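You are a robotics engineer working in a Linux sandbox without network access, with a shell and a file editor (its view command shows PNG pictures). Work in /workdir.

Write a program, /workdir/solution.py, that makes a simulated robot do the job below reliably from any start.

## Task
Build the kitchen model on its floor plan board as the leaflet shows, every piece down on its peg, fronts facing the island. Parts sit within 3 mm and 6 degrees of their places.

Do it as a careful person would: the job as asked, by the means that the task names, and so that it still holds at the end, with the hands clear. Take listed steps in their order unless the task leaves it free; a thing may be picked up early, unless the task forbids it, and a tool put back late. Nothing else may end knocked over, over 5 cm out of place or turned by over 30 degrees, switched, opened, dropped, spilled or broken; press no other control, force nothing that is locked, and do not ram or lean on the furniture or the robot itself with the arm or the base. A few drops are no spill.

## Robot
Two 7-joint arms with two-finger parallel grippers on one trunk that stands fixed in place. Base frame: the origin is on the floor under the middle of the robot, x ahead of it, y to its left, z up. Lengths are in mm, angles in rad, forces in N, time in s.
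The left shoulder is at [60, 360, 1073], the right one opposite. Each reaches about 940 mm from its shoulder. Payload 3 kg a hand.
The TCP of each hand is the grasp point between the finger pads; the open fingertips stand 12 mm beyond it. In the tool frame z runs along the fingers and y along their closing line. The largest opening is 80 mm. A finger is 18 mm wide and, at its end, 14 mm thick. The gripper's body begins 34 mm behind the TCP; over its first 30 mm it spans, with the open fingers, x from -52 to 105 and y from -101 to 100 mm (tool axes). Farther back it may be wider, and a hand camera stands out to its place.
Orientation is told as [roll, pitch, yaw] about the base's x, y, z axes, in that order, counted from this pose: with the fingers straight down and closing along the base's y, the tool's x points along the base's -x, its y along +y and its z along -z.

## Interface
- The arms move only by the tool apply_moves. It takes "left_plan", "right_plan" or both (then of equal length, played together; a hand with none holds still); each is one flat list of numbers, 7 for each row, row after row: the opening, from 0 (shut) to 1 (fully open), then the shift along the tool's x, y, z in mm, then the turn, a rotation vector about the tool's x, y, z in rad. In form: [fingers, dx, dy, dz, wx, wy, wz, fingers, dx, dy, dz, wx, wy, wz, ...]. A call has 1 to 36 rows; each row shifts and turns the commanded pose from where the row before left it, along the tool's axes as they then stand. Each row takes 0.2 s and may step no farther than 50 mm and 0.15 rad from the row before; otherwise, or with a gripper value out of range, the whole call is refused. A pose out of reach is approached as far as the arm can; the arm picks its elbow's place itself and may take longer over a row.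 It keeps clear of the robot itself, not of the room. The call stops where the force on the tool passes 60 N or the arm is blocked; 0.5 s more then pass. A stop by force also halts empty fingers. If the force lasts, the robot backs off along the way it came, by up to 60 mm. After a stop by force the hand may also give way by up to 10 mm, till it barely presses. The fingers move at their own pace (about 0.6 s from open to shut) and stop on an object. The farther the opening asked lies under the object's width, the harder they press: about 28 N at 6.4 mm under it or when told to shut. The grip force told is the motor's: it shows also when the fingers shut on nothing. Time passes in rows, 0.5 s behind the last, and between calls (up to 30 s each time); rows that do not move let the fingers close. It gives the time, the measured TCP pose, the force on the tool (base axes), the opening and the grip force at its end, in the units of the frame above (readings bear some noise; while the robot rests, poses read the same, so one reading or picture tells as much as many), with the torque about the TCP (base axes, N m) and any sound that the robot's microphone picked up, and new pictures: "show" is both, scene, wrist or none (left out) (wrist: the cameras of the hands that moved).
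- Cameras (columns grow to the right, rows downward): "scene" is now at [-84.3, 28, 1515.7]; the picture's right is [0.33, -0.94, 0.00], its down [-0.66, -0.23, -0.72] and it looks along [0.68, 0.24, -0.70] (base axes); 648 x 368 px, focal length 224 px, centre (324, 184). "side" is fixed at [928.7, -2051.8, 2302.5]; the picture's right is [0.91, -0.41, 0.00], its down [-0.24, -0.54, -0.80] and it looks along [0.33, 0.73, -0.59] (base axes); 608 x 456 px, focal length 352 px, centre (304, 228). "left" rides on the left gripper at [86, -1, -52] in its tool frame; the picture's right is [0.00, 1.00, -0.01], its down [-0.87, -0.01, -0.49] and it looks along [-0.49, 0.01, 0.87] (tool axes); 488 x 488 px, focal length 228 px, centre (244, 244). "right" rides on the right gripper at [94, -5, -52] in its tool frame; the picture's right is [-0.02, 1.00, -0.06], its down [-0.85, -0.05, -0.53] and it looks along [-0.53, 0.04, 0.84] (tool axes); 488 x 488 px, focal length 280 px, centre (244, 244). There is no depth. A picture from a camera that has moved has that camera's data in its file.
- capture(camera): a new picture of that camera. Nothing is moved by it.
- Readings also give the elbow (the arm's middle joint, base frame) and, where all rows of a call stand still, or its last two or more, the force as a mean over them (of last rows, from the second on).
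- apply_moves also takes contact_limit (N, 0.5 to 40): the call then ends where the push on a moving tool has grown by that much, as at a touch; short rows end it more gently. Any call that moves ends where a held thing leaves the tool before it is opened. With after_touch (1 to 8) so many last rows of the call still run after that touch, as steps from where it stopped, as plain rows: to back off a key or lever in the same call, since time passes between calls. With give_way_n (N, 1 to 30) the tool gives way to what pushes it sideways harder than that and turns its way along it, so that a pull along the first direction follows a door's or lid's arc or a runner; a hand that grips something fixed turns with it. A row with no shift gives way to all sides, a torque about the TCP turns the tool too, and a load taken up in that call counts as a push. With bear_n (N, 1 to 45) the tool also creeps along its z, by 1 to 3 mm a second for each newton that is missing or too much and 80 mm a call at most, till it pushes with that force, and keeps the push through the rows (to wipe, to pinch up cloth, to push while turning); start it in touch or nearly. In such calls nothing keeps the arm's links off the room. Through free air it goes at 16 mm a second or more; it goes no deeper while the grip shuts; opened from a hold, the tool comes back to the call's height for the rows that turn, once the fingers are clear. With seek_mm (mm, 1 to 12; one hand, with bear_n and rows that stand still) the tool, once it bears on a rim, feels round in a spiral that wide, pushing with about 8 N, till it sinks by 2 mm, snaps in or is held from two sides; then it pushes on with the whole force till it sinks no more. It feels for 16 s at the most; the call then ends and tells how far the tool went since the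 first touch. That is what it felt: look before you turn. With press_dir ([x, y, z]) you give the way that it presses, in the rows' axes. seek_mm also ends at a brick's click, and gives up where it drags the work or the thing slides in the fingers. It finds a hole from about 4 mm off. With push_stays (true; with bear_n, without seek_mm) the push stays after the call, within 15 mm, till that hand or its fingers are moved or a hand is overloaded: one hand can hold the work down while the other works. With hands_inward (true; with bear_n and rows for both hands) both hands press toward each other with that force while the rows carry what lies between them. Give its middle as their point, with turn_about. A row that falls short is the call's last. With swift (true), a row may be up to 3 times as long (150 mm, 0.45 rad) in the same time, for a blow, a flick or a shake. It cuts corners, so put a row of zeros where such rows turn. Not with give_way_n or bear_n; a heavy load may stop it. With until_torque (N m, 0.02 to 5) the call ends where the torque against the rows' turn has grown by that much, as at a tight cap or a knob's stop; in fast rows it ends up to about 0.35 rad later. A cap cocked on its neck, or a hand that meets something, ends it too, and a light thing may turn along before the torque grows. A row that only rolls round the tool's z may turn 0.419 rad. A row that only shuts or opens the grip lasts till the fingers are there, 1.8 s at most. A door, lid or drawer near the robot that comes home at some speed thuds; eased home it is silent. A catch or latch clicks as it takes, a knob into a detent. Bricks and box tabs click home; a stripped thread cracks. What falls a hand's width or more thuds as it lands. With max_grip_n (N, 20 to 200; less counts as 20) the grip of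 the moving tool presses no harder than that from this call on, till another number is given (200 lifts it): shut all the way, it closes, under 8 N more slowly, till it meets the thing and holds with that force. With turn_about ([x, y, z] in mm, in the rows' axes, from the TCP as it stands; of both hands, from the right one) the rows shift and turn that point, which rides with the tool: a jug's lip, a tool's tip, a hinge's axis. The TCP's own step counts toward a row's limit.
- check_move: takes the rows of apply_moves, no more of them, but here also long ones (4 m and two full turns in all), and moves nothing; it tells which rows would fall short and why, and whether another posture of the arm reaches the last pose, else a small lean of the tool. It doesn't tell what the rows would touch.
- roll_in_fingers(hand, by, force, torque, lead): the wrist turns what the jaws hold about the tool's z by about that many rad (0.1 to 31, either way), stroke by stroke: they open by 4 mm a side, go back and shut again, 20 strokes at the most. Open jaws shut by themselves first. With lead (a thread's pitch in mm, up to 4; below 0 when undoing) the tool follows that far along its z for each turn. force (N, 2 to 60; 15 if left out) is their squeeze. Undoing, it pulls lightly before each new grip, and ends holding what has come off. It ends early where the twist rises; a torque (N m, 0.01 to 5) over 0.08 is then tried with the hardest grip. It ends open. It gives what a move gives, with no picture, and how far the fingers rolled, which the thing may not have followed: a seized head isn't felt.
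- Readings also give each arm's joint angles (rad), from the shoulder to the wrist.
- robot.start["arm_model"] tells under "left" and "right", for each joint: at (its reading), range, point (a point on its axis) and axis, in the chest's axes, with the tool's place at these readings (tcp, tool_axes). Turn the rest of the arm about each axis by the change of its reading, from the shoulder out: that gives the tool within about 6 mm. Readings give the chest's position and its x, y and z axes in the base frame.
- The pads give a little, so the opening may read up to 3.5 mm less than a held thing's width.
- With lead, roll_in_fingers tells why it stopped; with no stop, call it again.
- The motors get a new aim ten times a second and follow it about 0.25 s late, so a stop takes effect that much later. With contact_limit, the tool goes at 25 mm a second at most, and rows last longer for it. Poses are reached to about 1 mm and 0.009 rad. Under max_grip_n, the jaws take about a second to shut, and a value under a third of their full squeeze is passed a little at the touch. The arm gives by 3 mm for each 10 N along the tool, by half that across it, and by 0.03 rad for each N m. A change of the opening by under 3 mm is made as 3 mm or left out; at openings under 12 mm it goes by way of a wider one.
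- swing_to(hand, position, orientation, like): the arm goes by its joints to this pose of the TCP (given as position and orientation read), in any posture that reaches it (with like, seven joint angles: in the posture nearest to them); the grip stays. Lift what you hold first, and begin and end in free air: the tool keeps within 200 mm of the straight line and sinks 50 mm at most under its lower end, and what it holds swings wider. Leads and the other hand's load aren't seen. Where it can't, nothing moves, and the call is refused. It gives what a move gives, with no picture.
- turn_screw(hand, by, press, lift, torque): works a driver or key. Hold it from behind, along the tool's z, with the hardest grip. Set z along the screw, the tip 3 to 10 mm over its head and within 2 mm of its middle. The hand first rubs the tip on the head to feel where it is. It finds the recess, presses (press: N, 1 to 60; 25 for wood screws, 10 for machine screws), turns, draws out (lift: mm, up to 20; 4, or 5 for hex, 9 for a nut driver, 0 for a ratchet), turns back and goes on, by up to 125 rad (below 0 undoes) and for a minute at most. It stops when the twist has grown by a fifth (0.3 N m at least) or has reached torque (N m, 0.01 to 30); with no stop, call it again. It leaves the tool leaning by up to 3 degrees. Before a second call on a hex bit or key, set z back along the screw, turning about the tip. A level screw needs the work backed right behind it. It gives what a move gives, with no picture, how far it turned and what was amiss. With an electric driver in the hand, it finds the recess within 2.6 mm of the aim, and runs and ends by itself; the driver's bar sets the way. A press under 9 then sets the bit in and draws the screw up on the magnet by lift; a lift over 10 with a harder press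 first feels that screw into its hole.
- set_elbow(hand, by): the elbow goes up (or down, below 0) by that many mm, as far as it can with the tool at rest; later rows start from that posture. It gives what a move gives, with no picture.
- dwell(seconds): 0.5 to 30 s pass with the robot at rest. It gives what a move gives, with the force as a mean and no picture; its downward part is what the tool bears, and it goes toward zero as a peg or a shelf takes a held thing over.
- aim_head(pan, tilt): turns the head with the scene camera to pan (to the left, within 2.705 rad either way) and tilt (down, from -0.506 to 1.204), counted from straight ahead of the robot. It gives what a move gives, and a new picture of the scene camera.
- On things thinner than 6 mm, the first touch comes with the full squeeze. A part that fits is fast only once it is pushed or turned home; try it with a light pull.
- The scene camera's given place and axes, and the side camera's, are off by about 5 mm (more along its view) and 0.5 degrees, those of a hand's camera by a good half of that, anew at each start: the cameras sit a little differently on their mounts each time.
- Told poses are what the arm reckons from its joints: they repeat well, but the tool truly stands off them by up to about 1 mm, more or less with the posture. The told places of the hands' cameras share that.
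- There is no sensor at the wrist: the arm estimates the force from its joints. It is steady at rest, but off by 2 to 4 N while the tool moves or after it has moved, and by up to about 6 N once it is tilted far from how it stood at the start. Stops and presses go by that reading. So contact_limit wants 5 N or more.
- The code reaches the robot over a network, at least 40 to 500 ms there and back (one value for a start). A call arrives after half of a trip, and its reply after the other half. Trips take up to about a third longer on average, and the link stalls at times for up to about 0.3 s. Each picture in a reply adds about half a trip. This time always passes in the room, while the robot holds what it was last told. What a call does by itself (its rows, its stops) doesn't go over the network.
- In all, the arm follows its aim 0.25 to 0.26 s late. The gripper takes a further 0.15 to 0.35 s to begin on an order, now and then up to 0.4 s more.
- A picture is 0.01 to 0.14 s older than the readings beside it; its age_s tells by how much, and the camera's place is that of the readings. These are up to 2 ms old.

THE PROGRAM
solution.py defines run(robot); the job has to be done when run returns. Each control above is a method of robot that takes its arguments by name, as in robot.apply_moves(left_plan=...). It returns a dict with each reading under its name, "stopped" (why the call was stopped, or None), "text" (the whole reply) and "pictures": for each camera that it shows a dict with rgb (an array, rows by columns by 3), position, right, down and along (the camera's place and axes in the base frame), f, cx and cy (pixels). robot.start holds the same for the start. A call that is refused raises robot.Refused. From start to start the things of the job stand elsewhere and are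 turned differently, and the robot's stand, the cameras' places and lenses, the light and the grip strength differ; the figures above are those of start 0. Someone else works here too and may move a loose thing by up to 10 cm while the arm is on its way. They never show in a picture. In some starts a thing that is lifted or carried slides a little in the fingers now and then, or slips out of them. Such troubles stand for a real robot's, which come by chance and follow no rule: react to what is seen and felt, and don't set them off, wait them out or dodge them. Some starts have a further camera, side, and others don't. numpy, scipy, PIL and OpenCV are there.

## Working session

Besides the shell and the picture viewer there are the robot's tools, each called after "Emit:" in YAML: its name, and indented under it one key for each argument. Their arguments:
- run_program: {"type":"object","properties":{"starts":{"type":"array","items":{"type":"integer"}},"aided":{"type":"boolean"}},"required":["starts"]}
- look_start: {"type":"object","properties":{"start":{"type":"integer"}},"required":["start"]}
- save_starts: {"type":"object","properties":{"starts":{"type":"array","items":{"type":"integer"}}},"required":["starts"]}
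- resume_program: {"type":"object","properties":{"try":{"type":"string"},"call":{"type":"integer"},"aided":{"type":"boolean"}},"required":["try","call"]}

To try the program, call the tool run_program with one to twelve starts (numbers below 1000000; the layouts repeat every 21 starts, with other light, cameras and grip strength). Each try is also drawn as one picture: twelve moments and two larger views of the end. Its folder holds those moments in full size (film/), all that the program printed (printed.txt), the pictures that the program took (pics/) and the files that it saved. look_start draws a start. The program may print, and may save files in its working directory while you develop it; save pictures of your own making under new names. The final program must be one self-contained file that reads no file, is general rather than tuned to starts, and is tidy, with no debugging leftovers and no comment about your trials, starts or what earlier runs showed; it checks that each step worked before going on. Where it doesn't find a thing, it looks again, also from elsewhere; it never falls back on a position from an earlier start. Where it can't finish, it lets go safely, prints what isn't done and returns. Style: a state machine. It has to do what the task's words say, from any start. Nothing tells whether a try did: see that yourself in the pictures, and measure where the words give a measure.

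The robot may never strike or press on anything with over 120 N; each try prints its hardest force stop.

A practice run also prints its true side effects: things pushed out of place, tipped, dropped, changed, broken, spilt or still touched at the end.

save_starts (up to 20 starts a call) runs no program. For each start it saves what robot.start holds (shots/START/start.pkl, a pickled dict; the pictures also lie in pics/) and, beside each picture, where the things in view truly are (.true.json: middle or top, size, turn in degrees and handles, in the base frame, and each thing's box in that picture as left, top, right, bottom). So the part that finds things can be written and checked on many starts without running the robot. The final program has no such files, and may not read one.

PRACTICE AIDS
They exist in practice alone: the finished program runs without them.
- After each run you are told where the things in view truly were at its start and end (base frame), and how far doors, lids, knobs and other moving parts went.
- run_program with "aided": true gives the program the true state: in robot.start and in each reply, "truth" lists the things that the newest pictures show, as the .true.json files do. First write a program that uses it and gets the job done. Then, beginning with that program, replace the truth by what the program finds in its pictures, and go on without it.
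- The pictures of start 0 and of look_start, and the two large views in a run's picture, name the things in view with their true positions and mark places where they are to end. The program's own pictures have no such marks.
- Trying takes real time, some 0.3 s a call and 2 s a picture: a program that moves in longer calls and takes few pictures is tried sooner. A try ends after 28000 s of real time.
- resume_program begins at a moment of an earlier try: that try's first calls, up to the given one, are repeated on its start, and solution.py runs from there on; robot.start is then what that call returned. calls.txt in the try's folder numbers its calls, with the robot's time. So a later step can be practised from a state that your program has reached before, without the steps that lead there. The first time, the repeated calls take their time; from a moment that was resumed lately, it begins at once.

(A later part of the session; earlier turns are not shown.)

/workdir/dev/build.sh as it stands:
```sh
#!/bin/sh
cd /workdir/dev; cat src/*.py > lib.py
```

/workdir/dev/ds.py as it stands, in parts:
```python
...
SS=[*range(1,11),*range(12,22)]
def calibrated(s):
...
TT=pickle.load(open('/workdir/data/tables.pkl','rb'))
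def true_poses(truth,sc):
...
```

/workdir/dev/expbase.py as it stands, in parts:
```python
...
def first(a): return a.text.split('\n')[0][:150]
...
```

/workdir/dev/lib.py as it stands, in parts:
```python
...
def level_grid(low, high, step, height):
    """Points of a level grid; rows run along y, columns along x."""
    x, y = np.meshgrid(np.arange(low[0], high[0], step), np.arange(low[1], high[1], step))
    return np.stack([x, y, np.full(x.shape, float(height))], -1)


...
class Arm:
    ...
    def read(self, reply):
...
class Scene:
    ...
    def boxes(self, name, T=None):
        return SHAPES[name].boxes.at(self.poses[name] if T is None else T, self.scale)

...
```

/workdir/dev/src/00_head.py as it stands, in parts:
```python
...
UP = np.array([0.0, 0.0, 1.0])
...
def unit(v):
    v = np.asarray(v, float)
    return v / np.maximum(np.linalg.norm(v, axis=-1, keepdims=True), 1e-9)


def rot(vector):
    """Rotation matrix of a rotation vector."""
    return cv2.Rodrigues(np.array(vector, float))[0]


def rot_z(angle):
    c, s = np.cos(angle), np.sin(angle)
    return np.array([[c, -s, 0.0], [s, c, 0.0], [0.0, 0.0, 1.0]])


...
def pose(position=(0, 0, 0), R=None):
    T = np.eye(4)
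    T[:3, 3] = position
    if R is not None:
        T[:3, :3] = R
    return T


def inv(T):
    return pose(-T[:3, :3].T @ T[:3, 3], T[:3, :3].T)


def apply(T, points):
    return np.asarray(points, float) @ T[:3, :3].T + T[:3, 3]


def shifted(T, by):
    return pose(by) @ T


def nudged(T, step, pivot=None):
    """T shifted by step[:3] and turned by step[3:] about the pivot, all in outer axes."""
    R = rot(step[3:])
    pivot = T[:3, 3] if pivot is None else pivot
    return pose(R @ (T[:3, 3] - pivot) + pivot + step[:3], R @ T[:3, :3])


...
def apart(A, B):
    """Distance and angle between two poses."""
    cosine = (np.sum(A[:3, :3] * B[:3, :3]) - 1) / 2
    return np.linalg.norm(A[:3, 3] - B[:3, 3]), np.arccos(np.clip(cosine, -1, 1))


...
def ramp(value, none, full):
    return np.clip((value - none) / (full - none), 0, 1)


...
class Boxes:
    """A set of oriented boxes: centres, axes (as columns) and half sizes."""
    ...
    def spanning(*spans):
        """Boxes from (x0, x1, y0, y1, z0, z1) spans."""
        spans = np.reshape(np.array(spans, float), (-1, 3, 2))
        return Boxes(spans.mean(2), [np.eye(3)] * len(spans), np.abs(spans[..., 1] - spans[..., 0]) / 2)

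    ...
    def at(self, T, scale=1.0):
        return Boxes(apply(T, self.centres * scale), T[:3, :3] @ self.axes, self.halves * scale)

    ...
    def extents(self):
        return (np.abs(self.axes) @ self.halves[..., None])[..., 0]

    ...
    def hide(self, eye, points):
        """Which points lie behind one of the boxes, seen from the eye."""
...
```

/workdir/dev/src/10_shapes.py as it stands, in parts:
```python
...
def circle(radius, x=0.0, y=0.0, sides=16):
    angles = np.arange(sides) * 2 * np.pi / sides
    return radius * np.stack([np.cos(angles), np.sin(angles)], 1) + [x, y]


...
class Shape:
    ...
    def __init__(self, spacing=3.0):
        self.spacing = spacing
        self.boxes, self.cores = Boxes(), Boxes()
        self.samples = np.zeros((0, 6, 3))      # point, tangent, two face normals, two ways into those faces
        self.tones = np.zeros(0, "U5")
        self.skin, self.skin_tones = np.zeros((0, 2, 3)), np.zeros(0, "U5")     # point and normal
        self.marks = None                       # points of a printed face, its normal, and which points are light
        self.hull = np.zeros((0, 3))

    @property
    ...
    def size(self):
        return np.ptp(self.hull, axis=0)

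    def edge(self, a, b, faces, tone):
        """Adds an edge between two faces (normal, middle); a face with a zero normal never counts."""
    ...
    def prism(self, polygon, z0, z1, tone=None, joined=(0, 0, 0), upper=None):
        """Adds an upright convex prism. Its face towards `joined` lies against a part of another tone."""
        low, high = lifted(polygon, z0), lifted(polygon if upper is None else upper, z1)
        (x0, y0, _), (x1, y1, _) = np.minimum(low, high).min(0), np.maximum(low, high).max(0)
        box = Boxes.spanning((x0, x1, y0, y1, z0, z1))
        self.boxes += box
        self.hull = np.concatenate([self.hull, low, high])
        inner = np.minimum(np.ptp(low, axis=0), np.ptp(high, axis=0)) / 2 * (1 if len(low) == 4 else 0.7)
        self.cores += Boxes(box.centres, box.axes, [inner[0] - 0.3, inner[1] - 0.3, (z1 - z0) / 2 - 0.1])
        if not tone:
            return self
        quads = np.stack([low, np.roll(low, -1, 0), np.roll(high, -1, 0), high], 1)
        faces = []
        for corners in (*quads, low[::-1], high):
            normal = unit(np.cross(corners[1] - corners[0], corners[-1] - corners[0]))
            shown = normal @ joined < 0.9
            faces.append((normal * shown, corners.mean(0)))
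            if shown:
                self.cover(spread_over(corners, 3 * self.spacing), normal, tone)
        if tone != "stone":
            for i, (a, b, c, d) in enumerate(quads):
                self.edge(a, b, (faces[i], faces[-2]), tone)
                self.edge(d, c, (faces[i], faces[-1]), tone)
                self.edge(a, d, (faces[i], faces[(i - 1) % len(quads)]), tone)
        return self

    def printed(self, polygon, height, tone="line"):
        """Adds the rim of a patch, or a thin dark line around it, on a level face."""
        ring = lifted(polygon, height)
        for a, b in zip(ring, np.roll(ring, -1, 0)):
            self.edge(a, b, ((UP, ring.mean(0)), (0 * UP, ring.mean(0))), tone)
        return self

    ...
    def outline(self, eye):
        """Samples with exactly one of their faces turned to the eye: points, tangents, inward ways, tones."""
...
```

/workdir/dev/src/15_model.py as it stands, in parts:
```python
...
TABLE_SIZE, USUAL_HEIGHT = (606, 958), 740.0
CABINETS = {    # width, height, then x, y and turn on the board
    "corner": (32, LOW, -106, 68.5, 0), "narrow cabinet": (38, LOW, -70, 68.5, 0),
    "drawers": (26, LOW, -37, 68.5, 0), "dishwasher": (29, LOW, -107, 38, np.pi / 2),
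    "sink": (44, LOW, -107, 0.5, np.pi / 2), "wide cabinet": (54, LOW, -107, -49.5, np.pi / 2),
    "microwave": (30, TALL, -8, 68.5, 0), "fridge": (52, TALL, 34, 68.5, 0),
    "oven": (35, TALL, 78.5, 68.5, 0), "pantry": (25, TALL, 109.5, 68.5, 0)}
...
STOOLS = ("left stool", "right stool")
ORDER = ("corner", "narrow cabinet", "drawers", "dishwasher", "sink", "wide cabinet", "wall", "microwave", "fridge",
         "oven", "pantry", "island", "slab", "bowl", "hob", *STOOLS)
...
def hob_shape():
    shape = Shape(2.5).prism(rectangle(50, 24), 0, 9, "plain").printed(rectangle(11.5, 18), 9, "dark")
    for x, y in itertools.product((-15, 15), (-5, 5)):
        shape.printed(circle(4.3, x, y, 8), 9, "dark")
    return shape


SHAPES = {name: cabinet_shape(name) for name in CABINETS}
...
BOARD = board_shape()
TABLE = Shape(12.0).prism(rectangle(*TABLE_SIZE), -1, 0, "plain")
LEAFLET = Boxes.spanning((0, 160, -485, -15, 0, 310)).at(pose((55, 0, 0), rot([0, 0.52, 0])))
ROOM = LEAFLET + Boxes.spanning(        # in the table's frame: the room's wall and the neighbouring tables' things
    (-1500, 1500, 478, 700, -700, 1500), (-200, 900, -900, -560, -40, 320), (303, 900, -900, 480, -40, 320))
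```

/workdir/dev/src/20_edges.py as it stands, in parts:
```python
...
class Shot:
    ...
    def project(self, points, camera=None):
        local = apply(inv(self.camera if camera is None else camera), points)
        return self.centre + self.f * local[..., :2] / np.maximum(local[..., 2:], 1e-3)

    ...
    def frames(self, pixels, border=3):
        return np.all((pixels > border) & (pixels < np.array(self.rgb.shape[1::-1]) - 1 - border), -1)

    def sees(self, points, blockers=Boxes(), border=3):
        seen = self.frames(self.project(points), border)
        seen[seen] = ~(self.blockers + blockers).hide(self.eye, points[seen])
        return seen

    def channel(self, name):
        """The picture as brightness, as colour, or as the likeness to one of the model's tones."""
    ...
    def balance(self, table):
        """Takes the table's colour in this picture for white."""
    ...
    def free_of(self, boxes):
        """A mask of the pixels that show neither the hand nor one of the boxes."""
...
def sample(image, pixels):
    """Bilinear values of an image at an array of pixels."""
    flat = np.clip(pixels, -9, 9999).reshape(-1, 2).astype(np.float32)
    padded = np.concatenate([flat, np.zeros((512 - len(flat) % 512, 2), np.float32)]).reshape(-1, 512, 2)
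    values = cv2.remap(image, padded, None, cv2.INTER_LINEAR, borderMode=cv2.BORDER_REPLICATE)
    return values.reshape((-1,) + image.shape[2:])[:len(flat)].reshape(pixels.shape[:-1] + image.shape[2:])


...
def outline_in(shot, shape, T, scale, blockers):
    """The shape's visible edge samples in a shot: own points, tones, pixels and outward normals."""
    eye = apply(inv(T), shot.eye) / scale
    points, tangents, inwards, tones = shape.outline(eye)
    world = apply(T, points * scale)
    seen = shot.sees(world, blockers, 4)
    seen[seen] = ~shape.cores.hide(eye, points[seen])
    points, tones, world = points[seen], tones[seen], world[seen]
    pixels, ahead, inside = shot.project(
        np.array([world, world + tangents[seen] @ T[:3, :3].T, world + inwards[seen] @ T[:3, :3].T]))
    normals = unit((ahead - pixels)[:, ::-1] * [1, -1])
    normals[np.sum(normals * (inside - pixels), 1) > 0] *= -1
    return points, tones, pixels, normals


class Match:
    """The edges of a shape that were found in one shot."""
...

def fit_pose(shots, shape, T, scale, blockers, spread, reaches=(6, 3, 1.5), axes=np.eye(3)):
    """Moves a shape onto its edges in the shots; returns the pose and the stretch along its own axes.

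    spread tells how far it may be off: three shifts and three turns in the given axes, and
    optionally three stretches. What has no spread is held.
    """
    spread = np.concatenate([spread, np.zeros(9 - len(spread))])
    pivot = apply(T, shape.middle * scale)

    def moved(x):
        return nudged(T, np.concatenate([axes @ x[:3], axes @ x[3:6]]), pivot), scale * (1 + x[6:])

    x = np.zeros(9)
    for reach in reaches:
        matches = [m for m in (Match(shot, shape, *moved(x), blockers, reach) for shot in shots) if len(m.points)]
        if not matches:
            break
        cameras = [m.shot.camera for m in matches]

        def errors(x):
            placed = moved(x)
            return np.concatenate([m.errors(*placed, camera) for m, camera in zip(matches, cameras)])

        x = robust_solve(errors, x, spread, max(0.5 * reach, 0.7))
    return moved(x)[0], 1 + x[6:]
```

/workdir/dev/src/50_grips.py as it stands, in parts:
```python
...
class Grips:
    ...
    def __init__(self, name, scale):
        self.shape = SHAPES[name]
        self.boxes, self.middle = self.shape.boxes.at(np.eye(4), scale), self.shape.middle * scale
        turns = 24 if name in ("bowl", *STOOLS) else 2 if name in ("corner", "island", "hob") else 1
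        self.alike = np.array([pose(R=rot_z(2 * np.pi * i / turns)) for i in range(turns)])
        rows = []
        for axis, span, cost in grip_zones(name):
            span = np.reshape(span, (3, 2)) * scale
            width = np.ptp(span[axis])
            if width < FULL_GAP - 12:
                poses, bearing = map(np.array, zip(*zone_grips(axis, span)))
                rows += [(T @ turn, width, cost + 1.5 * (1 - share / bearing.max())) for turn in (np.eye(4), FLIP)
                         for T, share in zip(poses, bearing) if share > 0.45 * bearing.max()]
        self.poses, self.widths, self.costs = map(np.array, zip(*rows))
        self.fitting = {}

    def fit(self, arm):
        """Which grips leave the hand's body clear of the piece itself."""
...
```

View /tmp/o.png

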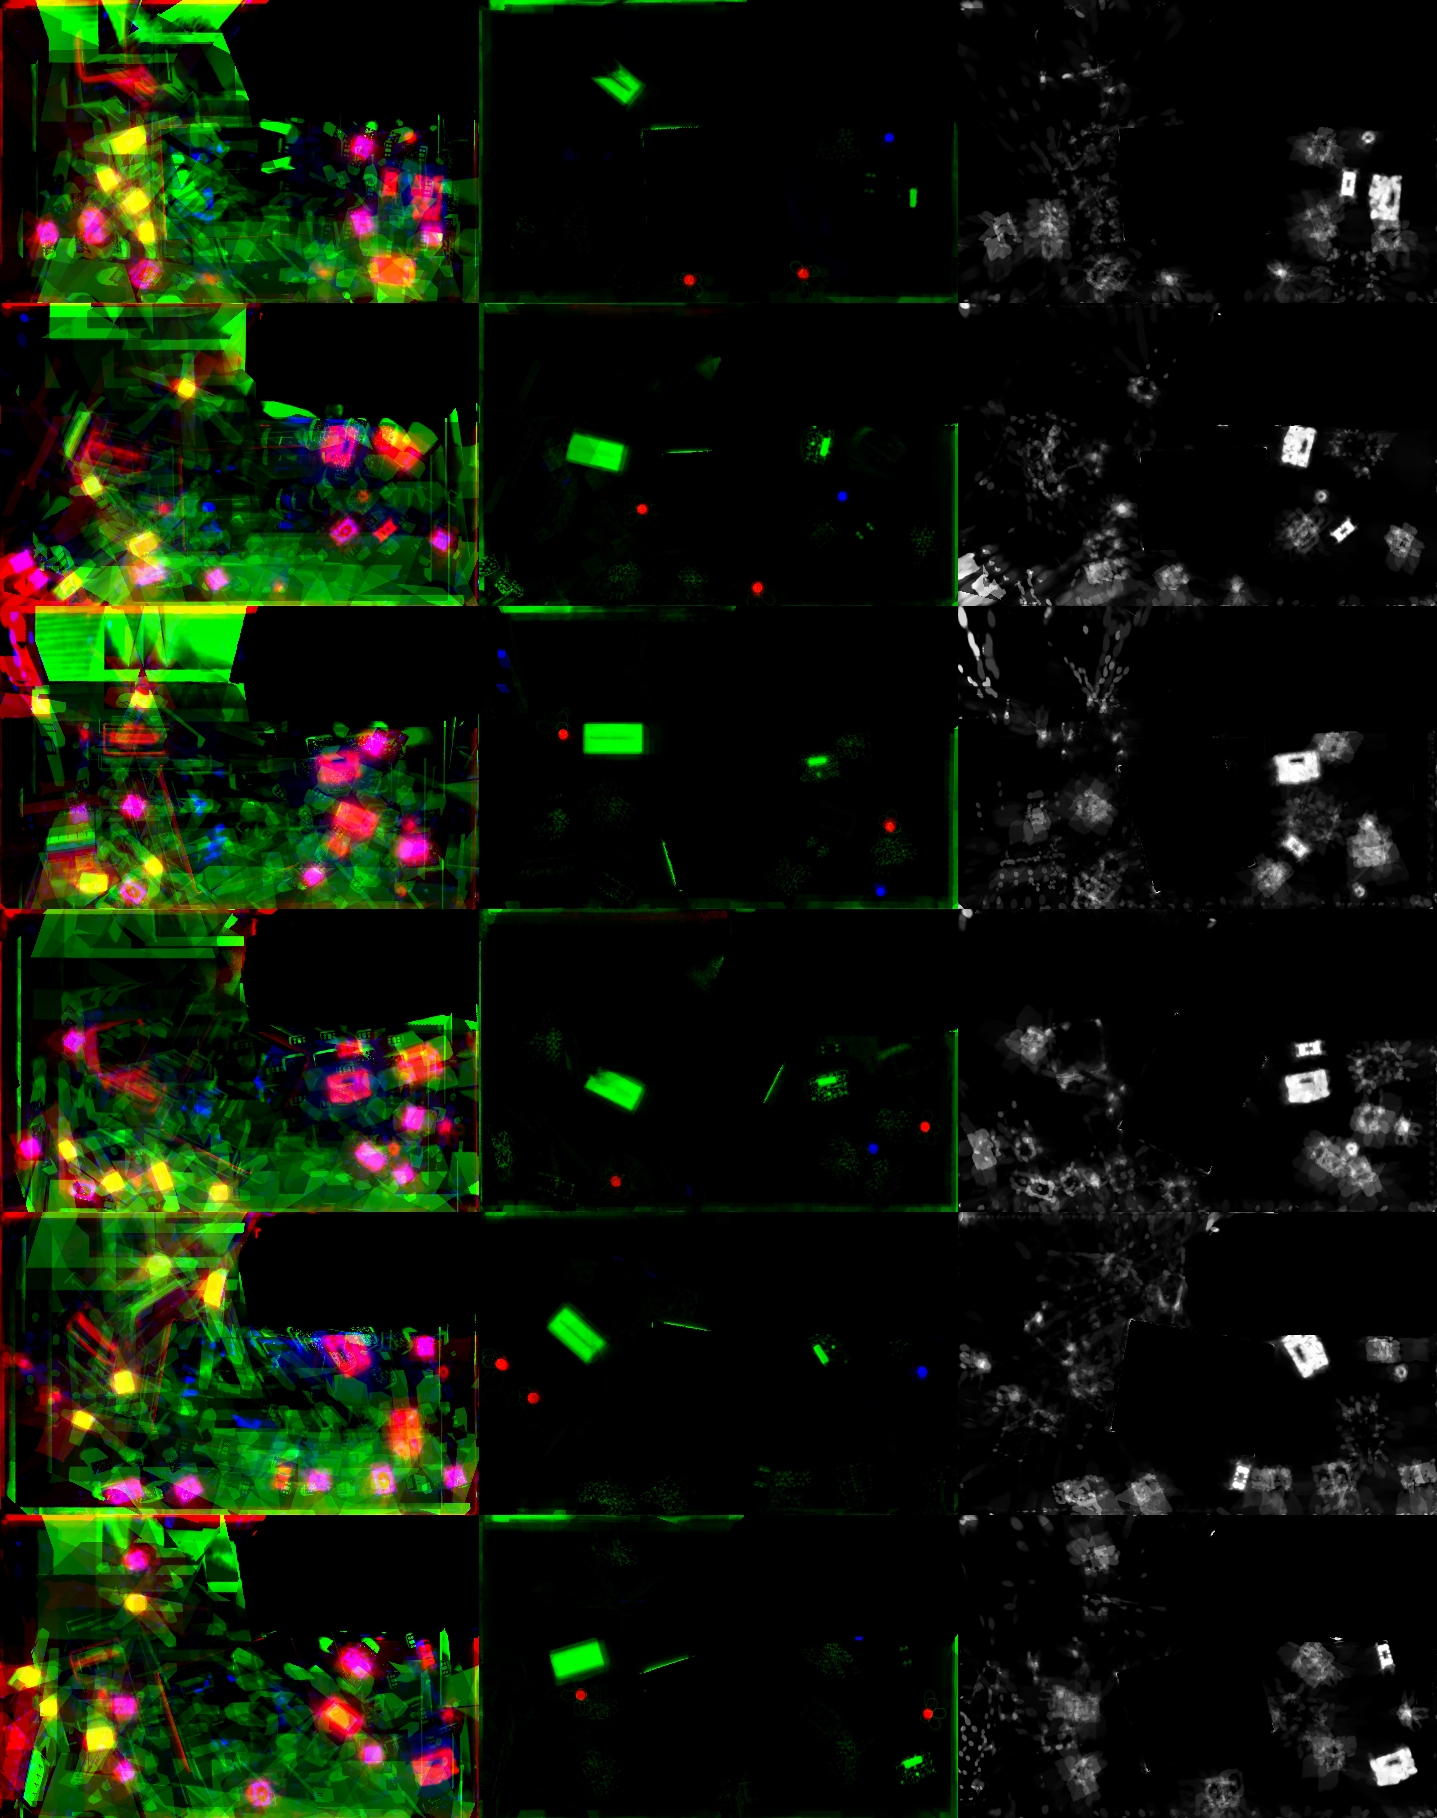

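```bash
cd /workdir/dev; python3 - <<'EOF'
s=open('src/10_shapes.py').read()
s=s.replace('''        if tone != "stone":
            for i, (a, b, c, d) in enumerate(quads):
                self.edge(a, b, (faces[i], faces[-2]), tone)
                self.edge(d, c, (faces[i], faces[-1]), tone)
                self.edge(a, d, (faces[i], faces[(i - 1) % len(quads)]), tone)
''','''        for i, (a, b, c, d) in enumerate(quads):
            self.edge(a, b, (faces[i], faces[-2]), tone)
            self.edge(d, c, (faces[i], faces[-1]), tone)
            self.edge(a, d, (faces[i], faces[(i - 1) % len(quads)]), tone)
        if tone != "plain" and self.key is None:
            self.key = box, tone
''')
s=s.replace('''        self.hull = np.zeros((0, 3))
''','''        self.key = None                         # the box and tone of its most telling part
        self.hull = np.zeros((0, 3))
''')
open('src/10_shapes.py','w').write(s)
s=open('src/15_model.py').read()
s=s.replace('''        shape.printed(circle(4.3, x, y, 8), 9, "dark")
''','''        shape.printed(circle(4.3, x, y, 8), 9, "dark")
    shape.key = shape.boxes, "stone"
''')
s=s.replace('''LEAFLET = Boxes.spanning((0, 160, -485, -15, 0, 310)).at(pose((55, 0, 0), rot([0, 0.52, 0])))
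ROOM = LEAFLET + Boxes.spanning(        # in the table's frame: the room's wall and the neighbouring tables' things
''','''LEAFLET = Boxes.spanning((0, 160, -485, -15, 0, 310)).at(pose((100, 0, 0), rot([0, 0.52, 0])))
ROOM = LEAFLET.at(pose((-42, 0, 0))) + Boxes.spanning(      # round the table: the room's wall and other tables' things
''')
s+='''

def turns_alike(name):
    """In how many turns about its upright axis a piece looks and fits the same."""
    return 24 if name in ("bowl", *STOOLS) else 2 if name in ("corner", "island", "hob", "rest") else 1


def resting_turns(name):
    """The ways a piece can rest on a level top, upright first."""
    rolls = {"wall": (0, 78, 88, 98, -90), "slab": (0, 180), "bowl": (0, 80, 180), "rest": (0,)}.get(
        name, (0, 90, 180) if turns_alike(name) > 1 else (0, 90, -90, 180))
    sideways = () if turns_alike(name) > 2 or name in ("slab", "rest", "hob") else (90, -90)[:3 - turns_alike(name)]
    return [rot([np.radians(a), 0, 0]) for a in rolls] + [rot([0, np.radians(a), 0]) for a in sideways]
'''
open('src/15_model.py','w').write(s)
s=open('src/50_grips.py').read()
s=s.replace('''        turns = 24 if name in ("bowl", *STOOLS) else 2 if name in ("corner", "island", "hob") else 1
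''','''        turns = turns_alike(name)
''')
open('src/50_grips.py','w').write(s)
s=open('src/20_edges.py').read()
s=s.replace('''    seen = shot.sees(world, blockers, 4)
''','''    seen = shot.sees(world, blockers, 4) & (tones != "stone")
''')
s=s.replace('''def fit_pose(''','''def skin_likeness(shots, shape, T, scale, blockers):
    """How far the shape's visible faces have their tones at that pose, from 0 to 1."""
    values = [[0.5]]
    for shot in shots:
        eye = apply(inv(T), shot.eye) / scale
        points, normals = shape.skin[:, 0], shape.skin[:, 1]
        world = apply(T, points * scale)
        seen = (np.sum(unit(eye - points) * normals, 1) > 0.25) & shot.sees(world, blockers)
        seen[seen] = ~shape.cores.hide(eye, points[seen])
        for tone in set(shape.skin_tones[seen]):
            values.append(sample(shot.likeness(tone), shot.project(world[seen & (shape.skin_tones == tone)])))
    return np.concatenate(values).mean()


def front_likeness(shots, shape, T, scale, blockers):
    """The correlation of the shape's front with the shots, and how well that front is in view (0 to 1)."""
    if shape.marks is None:
        return 0.0, 0.0
    points, normal, light = shape.marks
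    world, total, weights = apply(T, points * scale), 0.0, 1e-6
    for shot in shots:
        ray = shot.eye - world.mean(0)
        facing = unit(ray) @ T[:3, :3] @ normal
        if facing > 0.2:
            seen = shot.sees(world, blockers)
            if min(seen[light > 0].mean(), seen[light == 0].mean()) > 0.45:
                grey = sample(shot.channel("grey"), shot.project(world[seen])) / shot.white.mean()
                weight = (facing * shot.f / np.linalg.norm(ray)) ** 2
                total += weight * np.cov(grey, light[seen])[0, 1] / (np.hypot(grey.std(), 0.02) * light[seen].std())
                weights += weight
    return total / weights, min(1.0, weights / 0.15)


def merit_of(shots, shape, T, scale, blockers):
    """How well the shots show the shape at that pose: about 1 at best, under 0.3 where it isn't."""
    matches = [Match(shot, shape, T, scale, blockers, 2.0) for shot in shots]
    edges = sum(np.exp(-0.5 * m.offsets ** 2).sum() for m in matches) / (sum(m.expected for m in matches) + 8)
    likeness, in_view = front_likeness(shots, shape, T, scale, blockers)
    return edges * ramp(skin_likeness(shots, shape, T, scale, blockers), 0.3, 0.85) * (
        1 + 0.7 * in_view * (min(likeness, 0.8) - 0.5))


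def fit_pose(''')
open('src/20_edges.py','w').write(s)
EOF
cat > src/35_hunt.py <<'EOF'


def resting(shape, scale, R, position):
    """The pose with that orientation whose lowest point is at the position's height, its middle above it."""
    offset = R @ shape.middle * scale
    offset[2] = (shape.hull * scale @ R[2]).min()
    return pose(position - offset, R)


def best_shots(shots, point, blockers, count=6):
    """A few shots that show the point from close by and from different sides."""
    shots = [shot for shot in shots if shot.sees(point[None], blockers, 12)[0]]
    rays = np.array([shot.eye - point for shot in shots]).reshape(-1, 3)
    worth, chosen = 1 / np.maximum(np.linalg.norm(rays, axis=1), 200), []
    for _ in range(min(count, len(shots))):
        i = worth.argmax()
        if chosen and worth[i] < 1 / 800:
            break
        chosen.append(shots[i])
        worth *= np.clip(np.linalg.norm(unit(rays) - unit(rays[i]), axis=1) / 0.6, 0, 1) ** 0.5
    return chosen


def sweep_scores(shots, shape, T, scale, shifts):
    """A quick score of the shape's outline for each shift of the pose."""
    total, count = np.zeros(len(shifts)), np.full(len(shifts), 6.0)
    for shot in shots:
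        eye = apply(inv(T), shot.eye) / scale
        points, tangents, inwards, tones = (part[::2] for part in shape.outline(eye))
        across = unit(np.cross(tangents, points - eye))
        across *= np.sign(np.sum(across * inwards, 1, keepdims=True))
        pairs = apply(T, scale * np.array([points + 2.2 * across,
                                           points - np.where(tones == "stone", 6, 3)[:, None] * across]))
        pixels = shot.project(pairs[:, :, None] + shifts)
        framed = shot.frames(pixels[1])
        for tone in set(tones):
            pick = tones == tone
            inside, outside = sample(shot.channel("grey") if tone == "plain" else shot.likeness(tone), pixels[:, pick])
            step = ramp(np.abs(inside - outside) / (inside + 20), 0.02, 0.12) if tone == "plain" else inside - outside
            total += np.sum(step * framed[pick], 0)
        count += framed.sum(0)
    return total / count


class Search:
    """Looks for pieces in a set of shots, wherever these show nothing that is known already."""

    STEP = 3.0

    def __init__(self, shots, table, scale, known):
        self.shots, self.scale, self.known = shots, scale, known
        half = np.array(TABLE_SIZE) / 2 - 4
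        self.grid = apply(table, level_grid(-half, half, self.STEP, 0)) * [1, 1, 0]
        self.free = [shot.free_of(known) for shot in shots]
        self._slices = {}

    def slice(self, tone, height):
        """For each place at that height, the share of the shots that show the tone there."""
        key = tone, 4 * round(height / 4)
        if key not in self._slices:
            points, total, weights = self.grid + key[1] * UP, 0.0, 0.03
            for shot, free in zip(self.shots, self.free):
                pixels = shot.project(points)
                weight = sample(free, pixels) * shot.frames(pixels)
                weight *= np.minimum(1, 300 / np.linalg.norm(points - shot.eye, axis=2)) ** 3
                image = shot.likeness(tone)
                total += weight * sample(np.maximum(image, shot.likeness("stone")) if tone == "dark" else image, pixels)
                weights += weight
            self._slices[key] = total / weights
        return self._slices[key]

    def spots(self, shape, T):
        """Groups of places where the key part of a shape that rests like T could have its middle."""
        box, tone = shape.key
        box = box.at(T, self.scale)
        heights = [box.centres[0, 2] + share * box.extents()[0, 2] for share in (-0.55, 0.85)]
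        filled = np.sqrt(self.slice(tone, heights[0]) * self.slice(tone, heights[1]))
        narrow, wide = np.sort(box.extents()[0, :2]) / self.STEP
        filled = ndimage.gaussian_filter(filled, 0.45 * narrow, mode="constant")
        likely = filled + ndimage.gaussian_filter(filled, 0.55 * wide, mode="constant") * (filled > 0.5)
        radius = max(4.0, 0.7 * wide) * self.STEP
        for _ in range(26):
            i = np.unravel_index(likely.argmax(), likely.shape)
            if likely[i] <= 0.5:
                break
            distances = np.linalg.norm(self.grid - self.grid[i], axis=2)
            yield self.grid[(distances < radius) & (filled > 0.7 * filled[i])]
            likely[distances < 1.7 * radius] = 0

    def guesses(self, name, R, floor):
        """Rough poses of a piece that rests with orientation R, bar a turn: score, pose and the shots used."""
        shape = SHAPES[name]
        T = resting(shape, self.scale, R, floor * UP)
        T = shifted(T, -shape.key[0].at(T, self.scale).centres[0] * [1, 1, 0])
        alike = max(turns_alike(name), 2 * (name in CABINETS)) if abs(R[2, 2]) > 0.99 else 1
        step = min(0.26, 8 / np.linalg.norm(np.abs(R[:2]) @ shape.size))
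        for cells in self.spots(shape, T):
            middle = cells.mean(0)
            shots = best_shots(self.shots, middle + apply(T, shape.middle * self.scale) * UP, self.known, 5)
            turned = [shifted(pose(R=rot_z(yaw)) @ T, middle) for yaw in np.arange(0, 6.2 / alike, step)]
            scores = np.array([sweep_scores(shots, shape, guess, self.scale, cells - middle) for guess in turned])
            i, j = np.unravel_index(scores.argmax(), scores.shape)
            yield scores[i, j], shifted(turned[i], cells[j] - middle), shots

    def settle(self, name, guess, shots):
        """The best fit near a guess, tried also turned by quarters: merit and pose."""
        shape, fits = SHAPES[name], []
        middle = apply(guess, shape.middle * self.scale)
        sides = np.sort(shape.size[np.argsort(np.abs(guess[2, :3]))[:2]])
        alike = turns_alike(name) if abs(guess[2, 2]) > 0.99 else 1
        for yaw in np.arange(0, 6.2 / alike, np.pi / 2 if sides[1] < 1.3 * sides[0] else np.pi):
            T, _ = fit_pose(shots, shape, nudged(guess, np.array([0, 0, 0, 0, 0, yaw]), middle), self.scale, self.known,
                            [4, 4, 0, 0, 0, 0.15 * (alike < 3)], (4, 2.5, 1.5))
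            fits.append((merit_of(shots, shape, T, self.scale, self.known), T))
        return max(fits, key=lambda fit: fit[0])

    def candidates(self, name, turns, floor, count):
        guesses = sorted((g for R in turns for g in self.guesses(name, R, floor)), key=lambda g: -g[0])[:count]
        return [self.settle(name, T, shots) for score, T, shots in guesses if score > max(0.15, 0.45 * guesses[0][0])]
EOF
sh build.sh; cat > t6.py <<'EOF'
from ds import *
for s in [int(x) for x in sys.argv[1:]] or SS:
    d=calibrated(s);T=TT[s];sc=d['scale'];P=true_poses(d['truth'].values(),sc)
    shots=[sh.balance(T) for sh in d['shots'][4:]]
    S=Search(shots,T,sc,LEAFLET.at(T)+BOARD.boxes.at(d['board'],sc))
    for n in [*ORDER[:-1],'rest']:
        t=time.time();C=S.candidates(n,[np.eye(3)],d['board'][2,3],7)
        def lab(X):
            k=min(P,key=lambda k:apart(P[k],X)[0]);dd,a=apart(P[k],X)
            return '?' if dd>25 else k[:4] if k!=n else f'OK({dd:.1f},{np.degrees(a):.0f})'
        print(s,n,round(time.time()-t,1),' '.join(f'{m:.2f}:{lab(X)}' for m,X in C))
EOF
python3 t6.py 4 18
```

```text
4 corner 1.7 0.73:OK(0.7,179) 0.74:narr 0.80:draw 0.40:dish 0.53:wide 0.37:wide
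4 narrow cabinet 1.7 0.72:OK(0.8,1) 0.78:draw 0.48:corn 0.51:wide 0.51:wide 0.18:dish 0.72:OK(0.8,1)
4 drawers 1.4 0.51:corn 0.85:OK(0.8,0) 0.35:dish 0.72:narr 0.85:OK(0.8,0) 0.44:wide 0.30:wide
4 dishwasher 1.5 0.63:corn 0.74:OK(0.7,1) 0.73:narr 0.80:draw 0.45:wide 0.30:wide 0.21:micr
4 sink 1.9 0.74:narr 0.76:draw 0.38:corn 0.48:wide 0.12:dish 0.48:wide 0.74:narr
4 wide cabinet 2.8 0.70:OK(0.8,0) 0.70:draw 0.66:draw 0.69:narr 0.69:narr 0.19:corn 0.11:dish
4 wall 22.0 0.49:OK(13.3,0) 0.52:OK(10.0,0) 0.11:frid 0.09:wide 0.05:? 0.08:? 0.05:?
4 microwave 1.8 0.97:OK(0.1,0) 0.67:oven 0.44:pant 0.55:oven 0.34:frid 0.35:frid
4 fridge 2.7 0.78:OK(0.1,1) 0.78:OK(0.1,1) 0.20:pant 0.14:micr 0.14:micr 0.52:oven 0.50:oven
4 oven 1.8 0.87:OK(0.9,1) 0.41:micr 0.38:pant 0.87:OK(0.9,1) 0.36:frid 0.36:frid 0.21:micr
4 pantry 1.5 0.46:micr 1.05:OK(0.4,1) 0.63:oven 0.56:oven 0.45:frid 0.30:frid 0.43:micr
4 island 4.0 0.67:OK(0.4,1) 0.21:draw 0.15:draw 0.24:oven 0.21:OK(16.1,1)
4 slab 2.6 0.72:OK(0.2,0)
4 bowl 0.4 0.45:OK(0.7,74)
4 hob 1.4 0.81:OK(0.9,0) 0.81:OK(0.9,0) 0.35:slab 0.34:slab 0.35:slab 0.31:slab 0.35:slab
4 left stool 0.4 0.69:? 0.66:righ
4 rest 1.0 0.48:? 0.39:?
18 corner 1.9 0.76:OK(0.6,1) 0.59:dish 0.50:draw 0.46:narr 0.57:wide 0.57:wide 0.53:wide
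18 narrow cabinet 2.0 0.58:OK(0.5,0) 0.33:corn 0.25:dish 0.43:wide 0.21:draw 0.43:wide
18 drawers 1.6 0.47:dish 0.77:OK(0.3,1) 0.50:corn 0.31:narr 0.38:wide 0.32:wide 0.34:wide
18 dishwasher 1.7 0.99:OK(0.3,0) 0.38:draw 0.70:corn 0.32:narr 0.47:wide 0.41:wide 0.39:wide
18 sink 2.3 0.97:OK(0.5,1) 0.36:narr 0.27:corn 0.40:wide 0.20:dish 0.19:draw 0.40:wide
18 wide cabinet 3.4 0.96:OK(0.5,0) 0.33:sink 0.24:corn 0.19:dish 0.17:draw 0.26:narr
18 wall 16.9 0.76:OK(1.2,0) 0.06:frid 0.06:frid 0.09:? 0.14:? 0.04:? 0.12:?
18 microwave 1.8 0.63:oven 0.75:OK(0.8,3) 0.44:pant 0.57:oven 0.43:frid 0.37:pant 0.32:oven
18 fridge 2.6 0.72:OK(1.1,2) 0.49:oven 0.42:oven 0.36:pant 0.33:micr 0.41:pant 0.26:OK(15.7,89)
18 oven 1.7 0.77:OK(1.0,1) 0.53:micr 0.74:OK(1.5,1) 0.51:pant 0.34:frid 0.50:pant 0.52:micr
18 pantry 1.5 0.45:micr 0.68:OK(0.7,1) 0.63:oven 0.61:micr 0.36:frid 0.37:oven 0.33:frid
18 island 4.2 0.81:OK(0.1,1)
18 slab 2.7 0.76:OK(0.5,0) 0.16:OK(12.5,1)
18 bowl 0.3 0.44:OK(1.0,77)
18 hob 1.1 0.55:OK(1.1,180) 0.55:OK(1.1,180) 0.27:? 0.40:slab 0.41:slab 0.38:slab 0.40:slab
18 left stool 0.4 0.63:righ 0.31:?
18 rest 0.8 0.35:?
```

```bash
cd /workdir && ls -la dev dev/src && wc -l dev/src/*.py
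```

```text
dev:
total 180
drwxr-xr-x 3 agent agent  4096 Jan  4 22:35 .
drwxr-xr-x 8 agent agent  4096 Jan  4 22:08 ..
-rw-r--r-- 1 agent agent  2126 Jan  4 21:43 base.py
-rwxr-xr-x 1 agent agent    49 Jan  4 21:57 build.sh
-rw-r--r-- 1 agent agent  3806 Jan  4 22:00 collect.py
-rw-r--r-- 1 agent agent   578 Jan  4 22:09 crops.py
-rw-r--r-- 1 agent agent  3174 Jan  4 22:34 ds.py
-rw-r--r-- 1 agent agent  4964 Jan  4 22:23 exp1.py
-rw-r--r-- 1 agent agent  1356 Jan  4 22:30 exp2.py
-rw-r--r-- 1 agent agent  3549 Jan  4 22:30 expbase.py
-rw-r--r-- 1 agent agent  2821 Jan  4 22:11 faces.py
-rw-r--r-- 1 agent agent  3000 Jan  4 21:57 fitboard.py
-rw-r--r-- 1 agent agent  2234 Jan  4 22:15 ik1.py
-rw-r--r-- 1 agent agent   347 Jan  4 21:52 ld.py
-rw-r--r-- 1 agent agent  1886 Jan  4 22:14 leaf.py
-rw-r--r-- 1 agent agent 70392 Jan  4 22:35 lib.py
-rw-r--r-- 1 agent agent   613 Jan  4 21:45 mos.py
-rw-r--r-- 1 agent agent   729 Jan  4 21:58 ortho0.py
drwxr-xr-x 2 agent agent  4096 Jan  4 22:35 src
-rw-r--r-- 1 agent agent   922 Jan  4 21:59 t1.py
-rw-r--r-- 1 agent agent   514 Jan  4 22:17 t2.py
-rw-r--r-- 1 agent agent   901 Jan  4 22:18 t3.py
-rw-r--r-- 1 agent agent   498 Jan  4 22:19 t4.py
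-rw-r--r-- 1 agent agent   854 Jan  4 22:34 t5.py
-rw-r--r-- 1 agent agent   635 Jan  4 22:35 t6.py
-rw-r--r-- 1 agent agent   283 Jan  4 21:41 tr.py
-rw-r--r-- 1 agent agent   502 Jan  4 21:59 viz.py

dev/src:
total 104
drwxr-xr-x 2 agent agent  4096 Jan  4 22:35 .
drwxr-xr-x 3 agent agent  4096 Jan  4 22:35 ..
-rw-r--r-- 1 agent agent  6678 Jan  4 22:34 00_head.py
-rw-r--r-- 1 agent agent   348 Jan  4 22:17 01_dev.py
-rw-r--r-- 1 agent agent  6491 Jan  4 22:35 10_shapes.py
-rw-r--r-- 1 agent agent  6313 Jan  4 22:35 15_model.py
-rw-r--r-- 1 agent agent 13009 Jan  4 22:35 20_edges.py
-rw-r--r-- 1 agent agent  4567 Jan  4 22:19 30_find.py
-rw-r--r-- 1 agent agent  6503 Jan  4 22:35 35_hunt.py
-rw-r--r-- 1 agent agent 16407 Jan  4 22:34 40_arm.py
-rw-r--r-- 1 agent agent  5570 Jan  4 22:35 50_grips.py
-rw-r--r-- 1 agent agent  1166 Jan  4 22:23 60_scene.py
-rw-r--r-- 1 agent agent  3340 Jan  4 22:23 70_job.py
  187 dev/src/00_head.py
    7 dev/src/01_dev.py
  124 dev/src/10_shapes.py
  114 dev/src/15_model.py
  259 dev/src/20_edges.py
   89 dev/src/30_find.py
  119 dev/src/35_hunt.py
  304 dev/src/40_arm.py
   95 dev/src/50_grips.py
   32 dev/src/60_scene.py
   63 dev/src/70_job.py
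 1393 total
```

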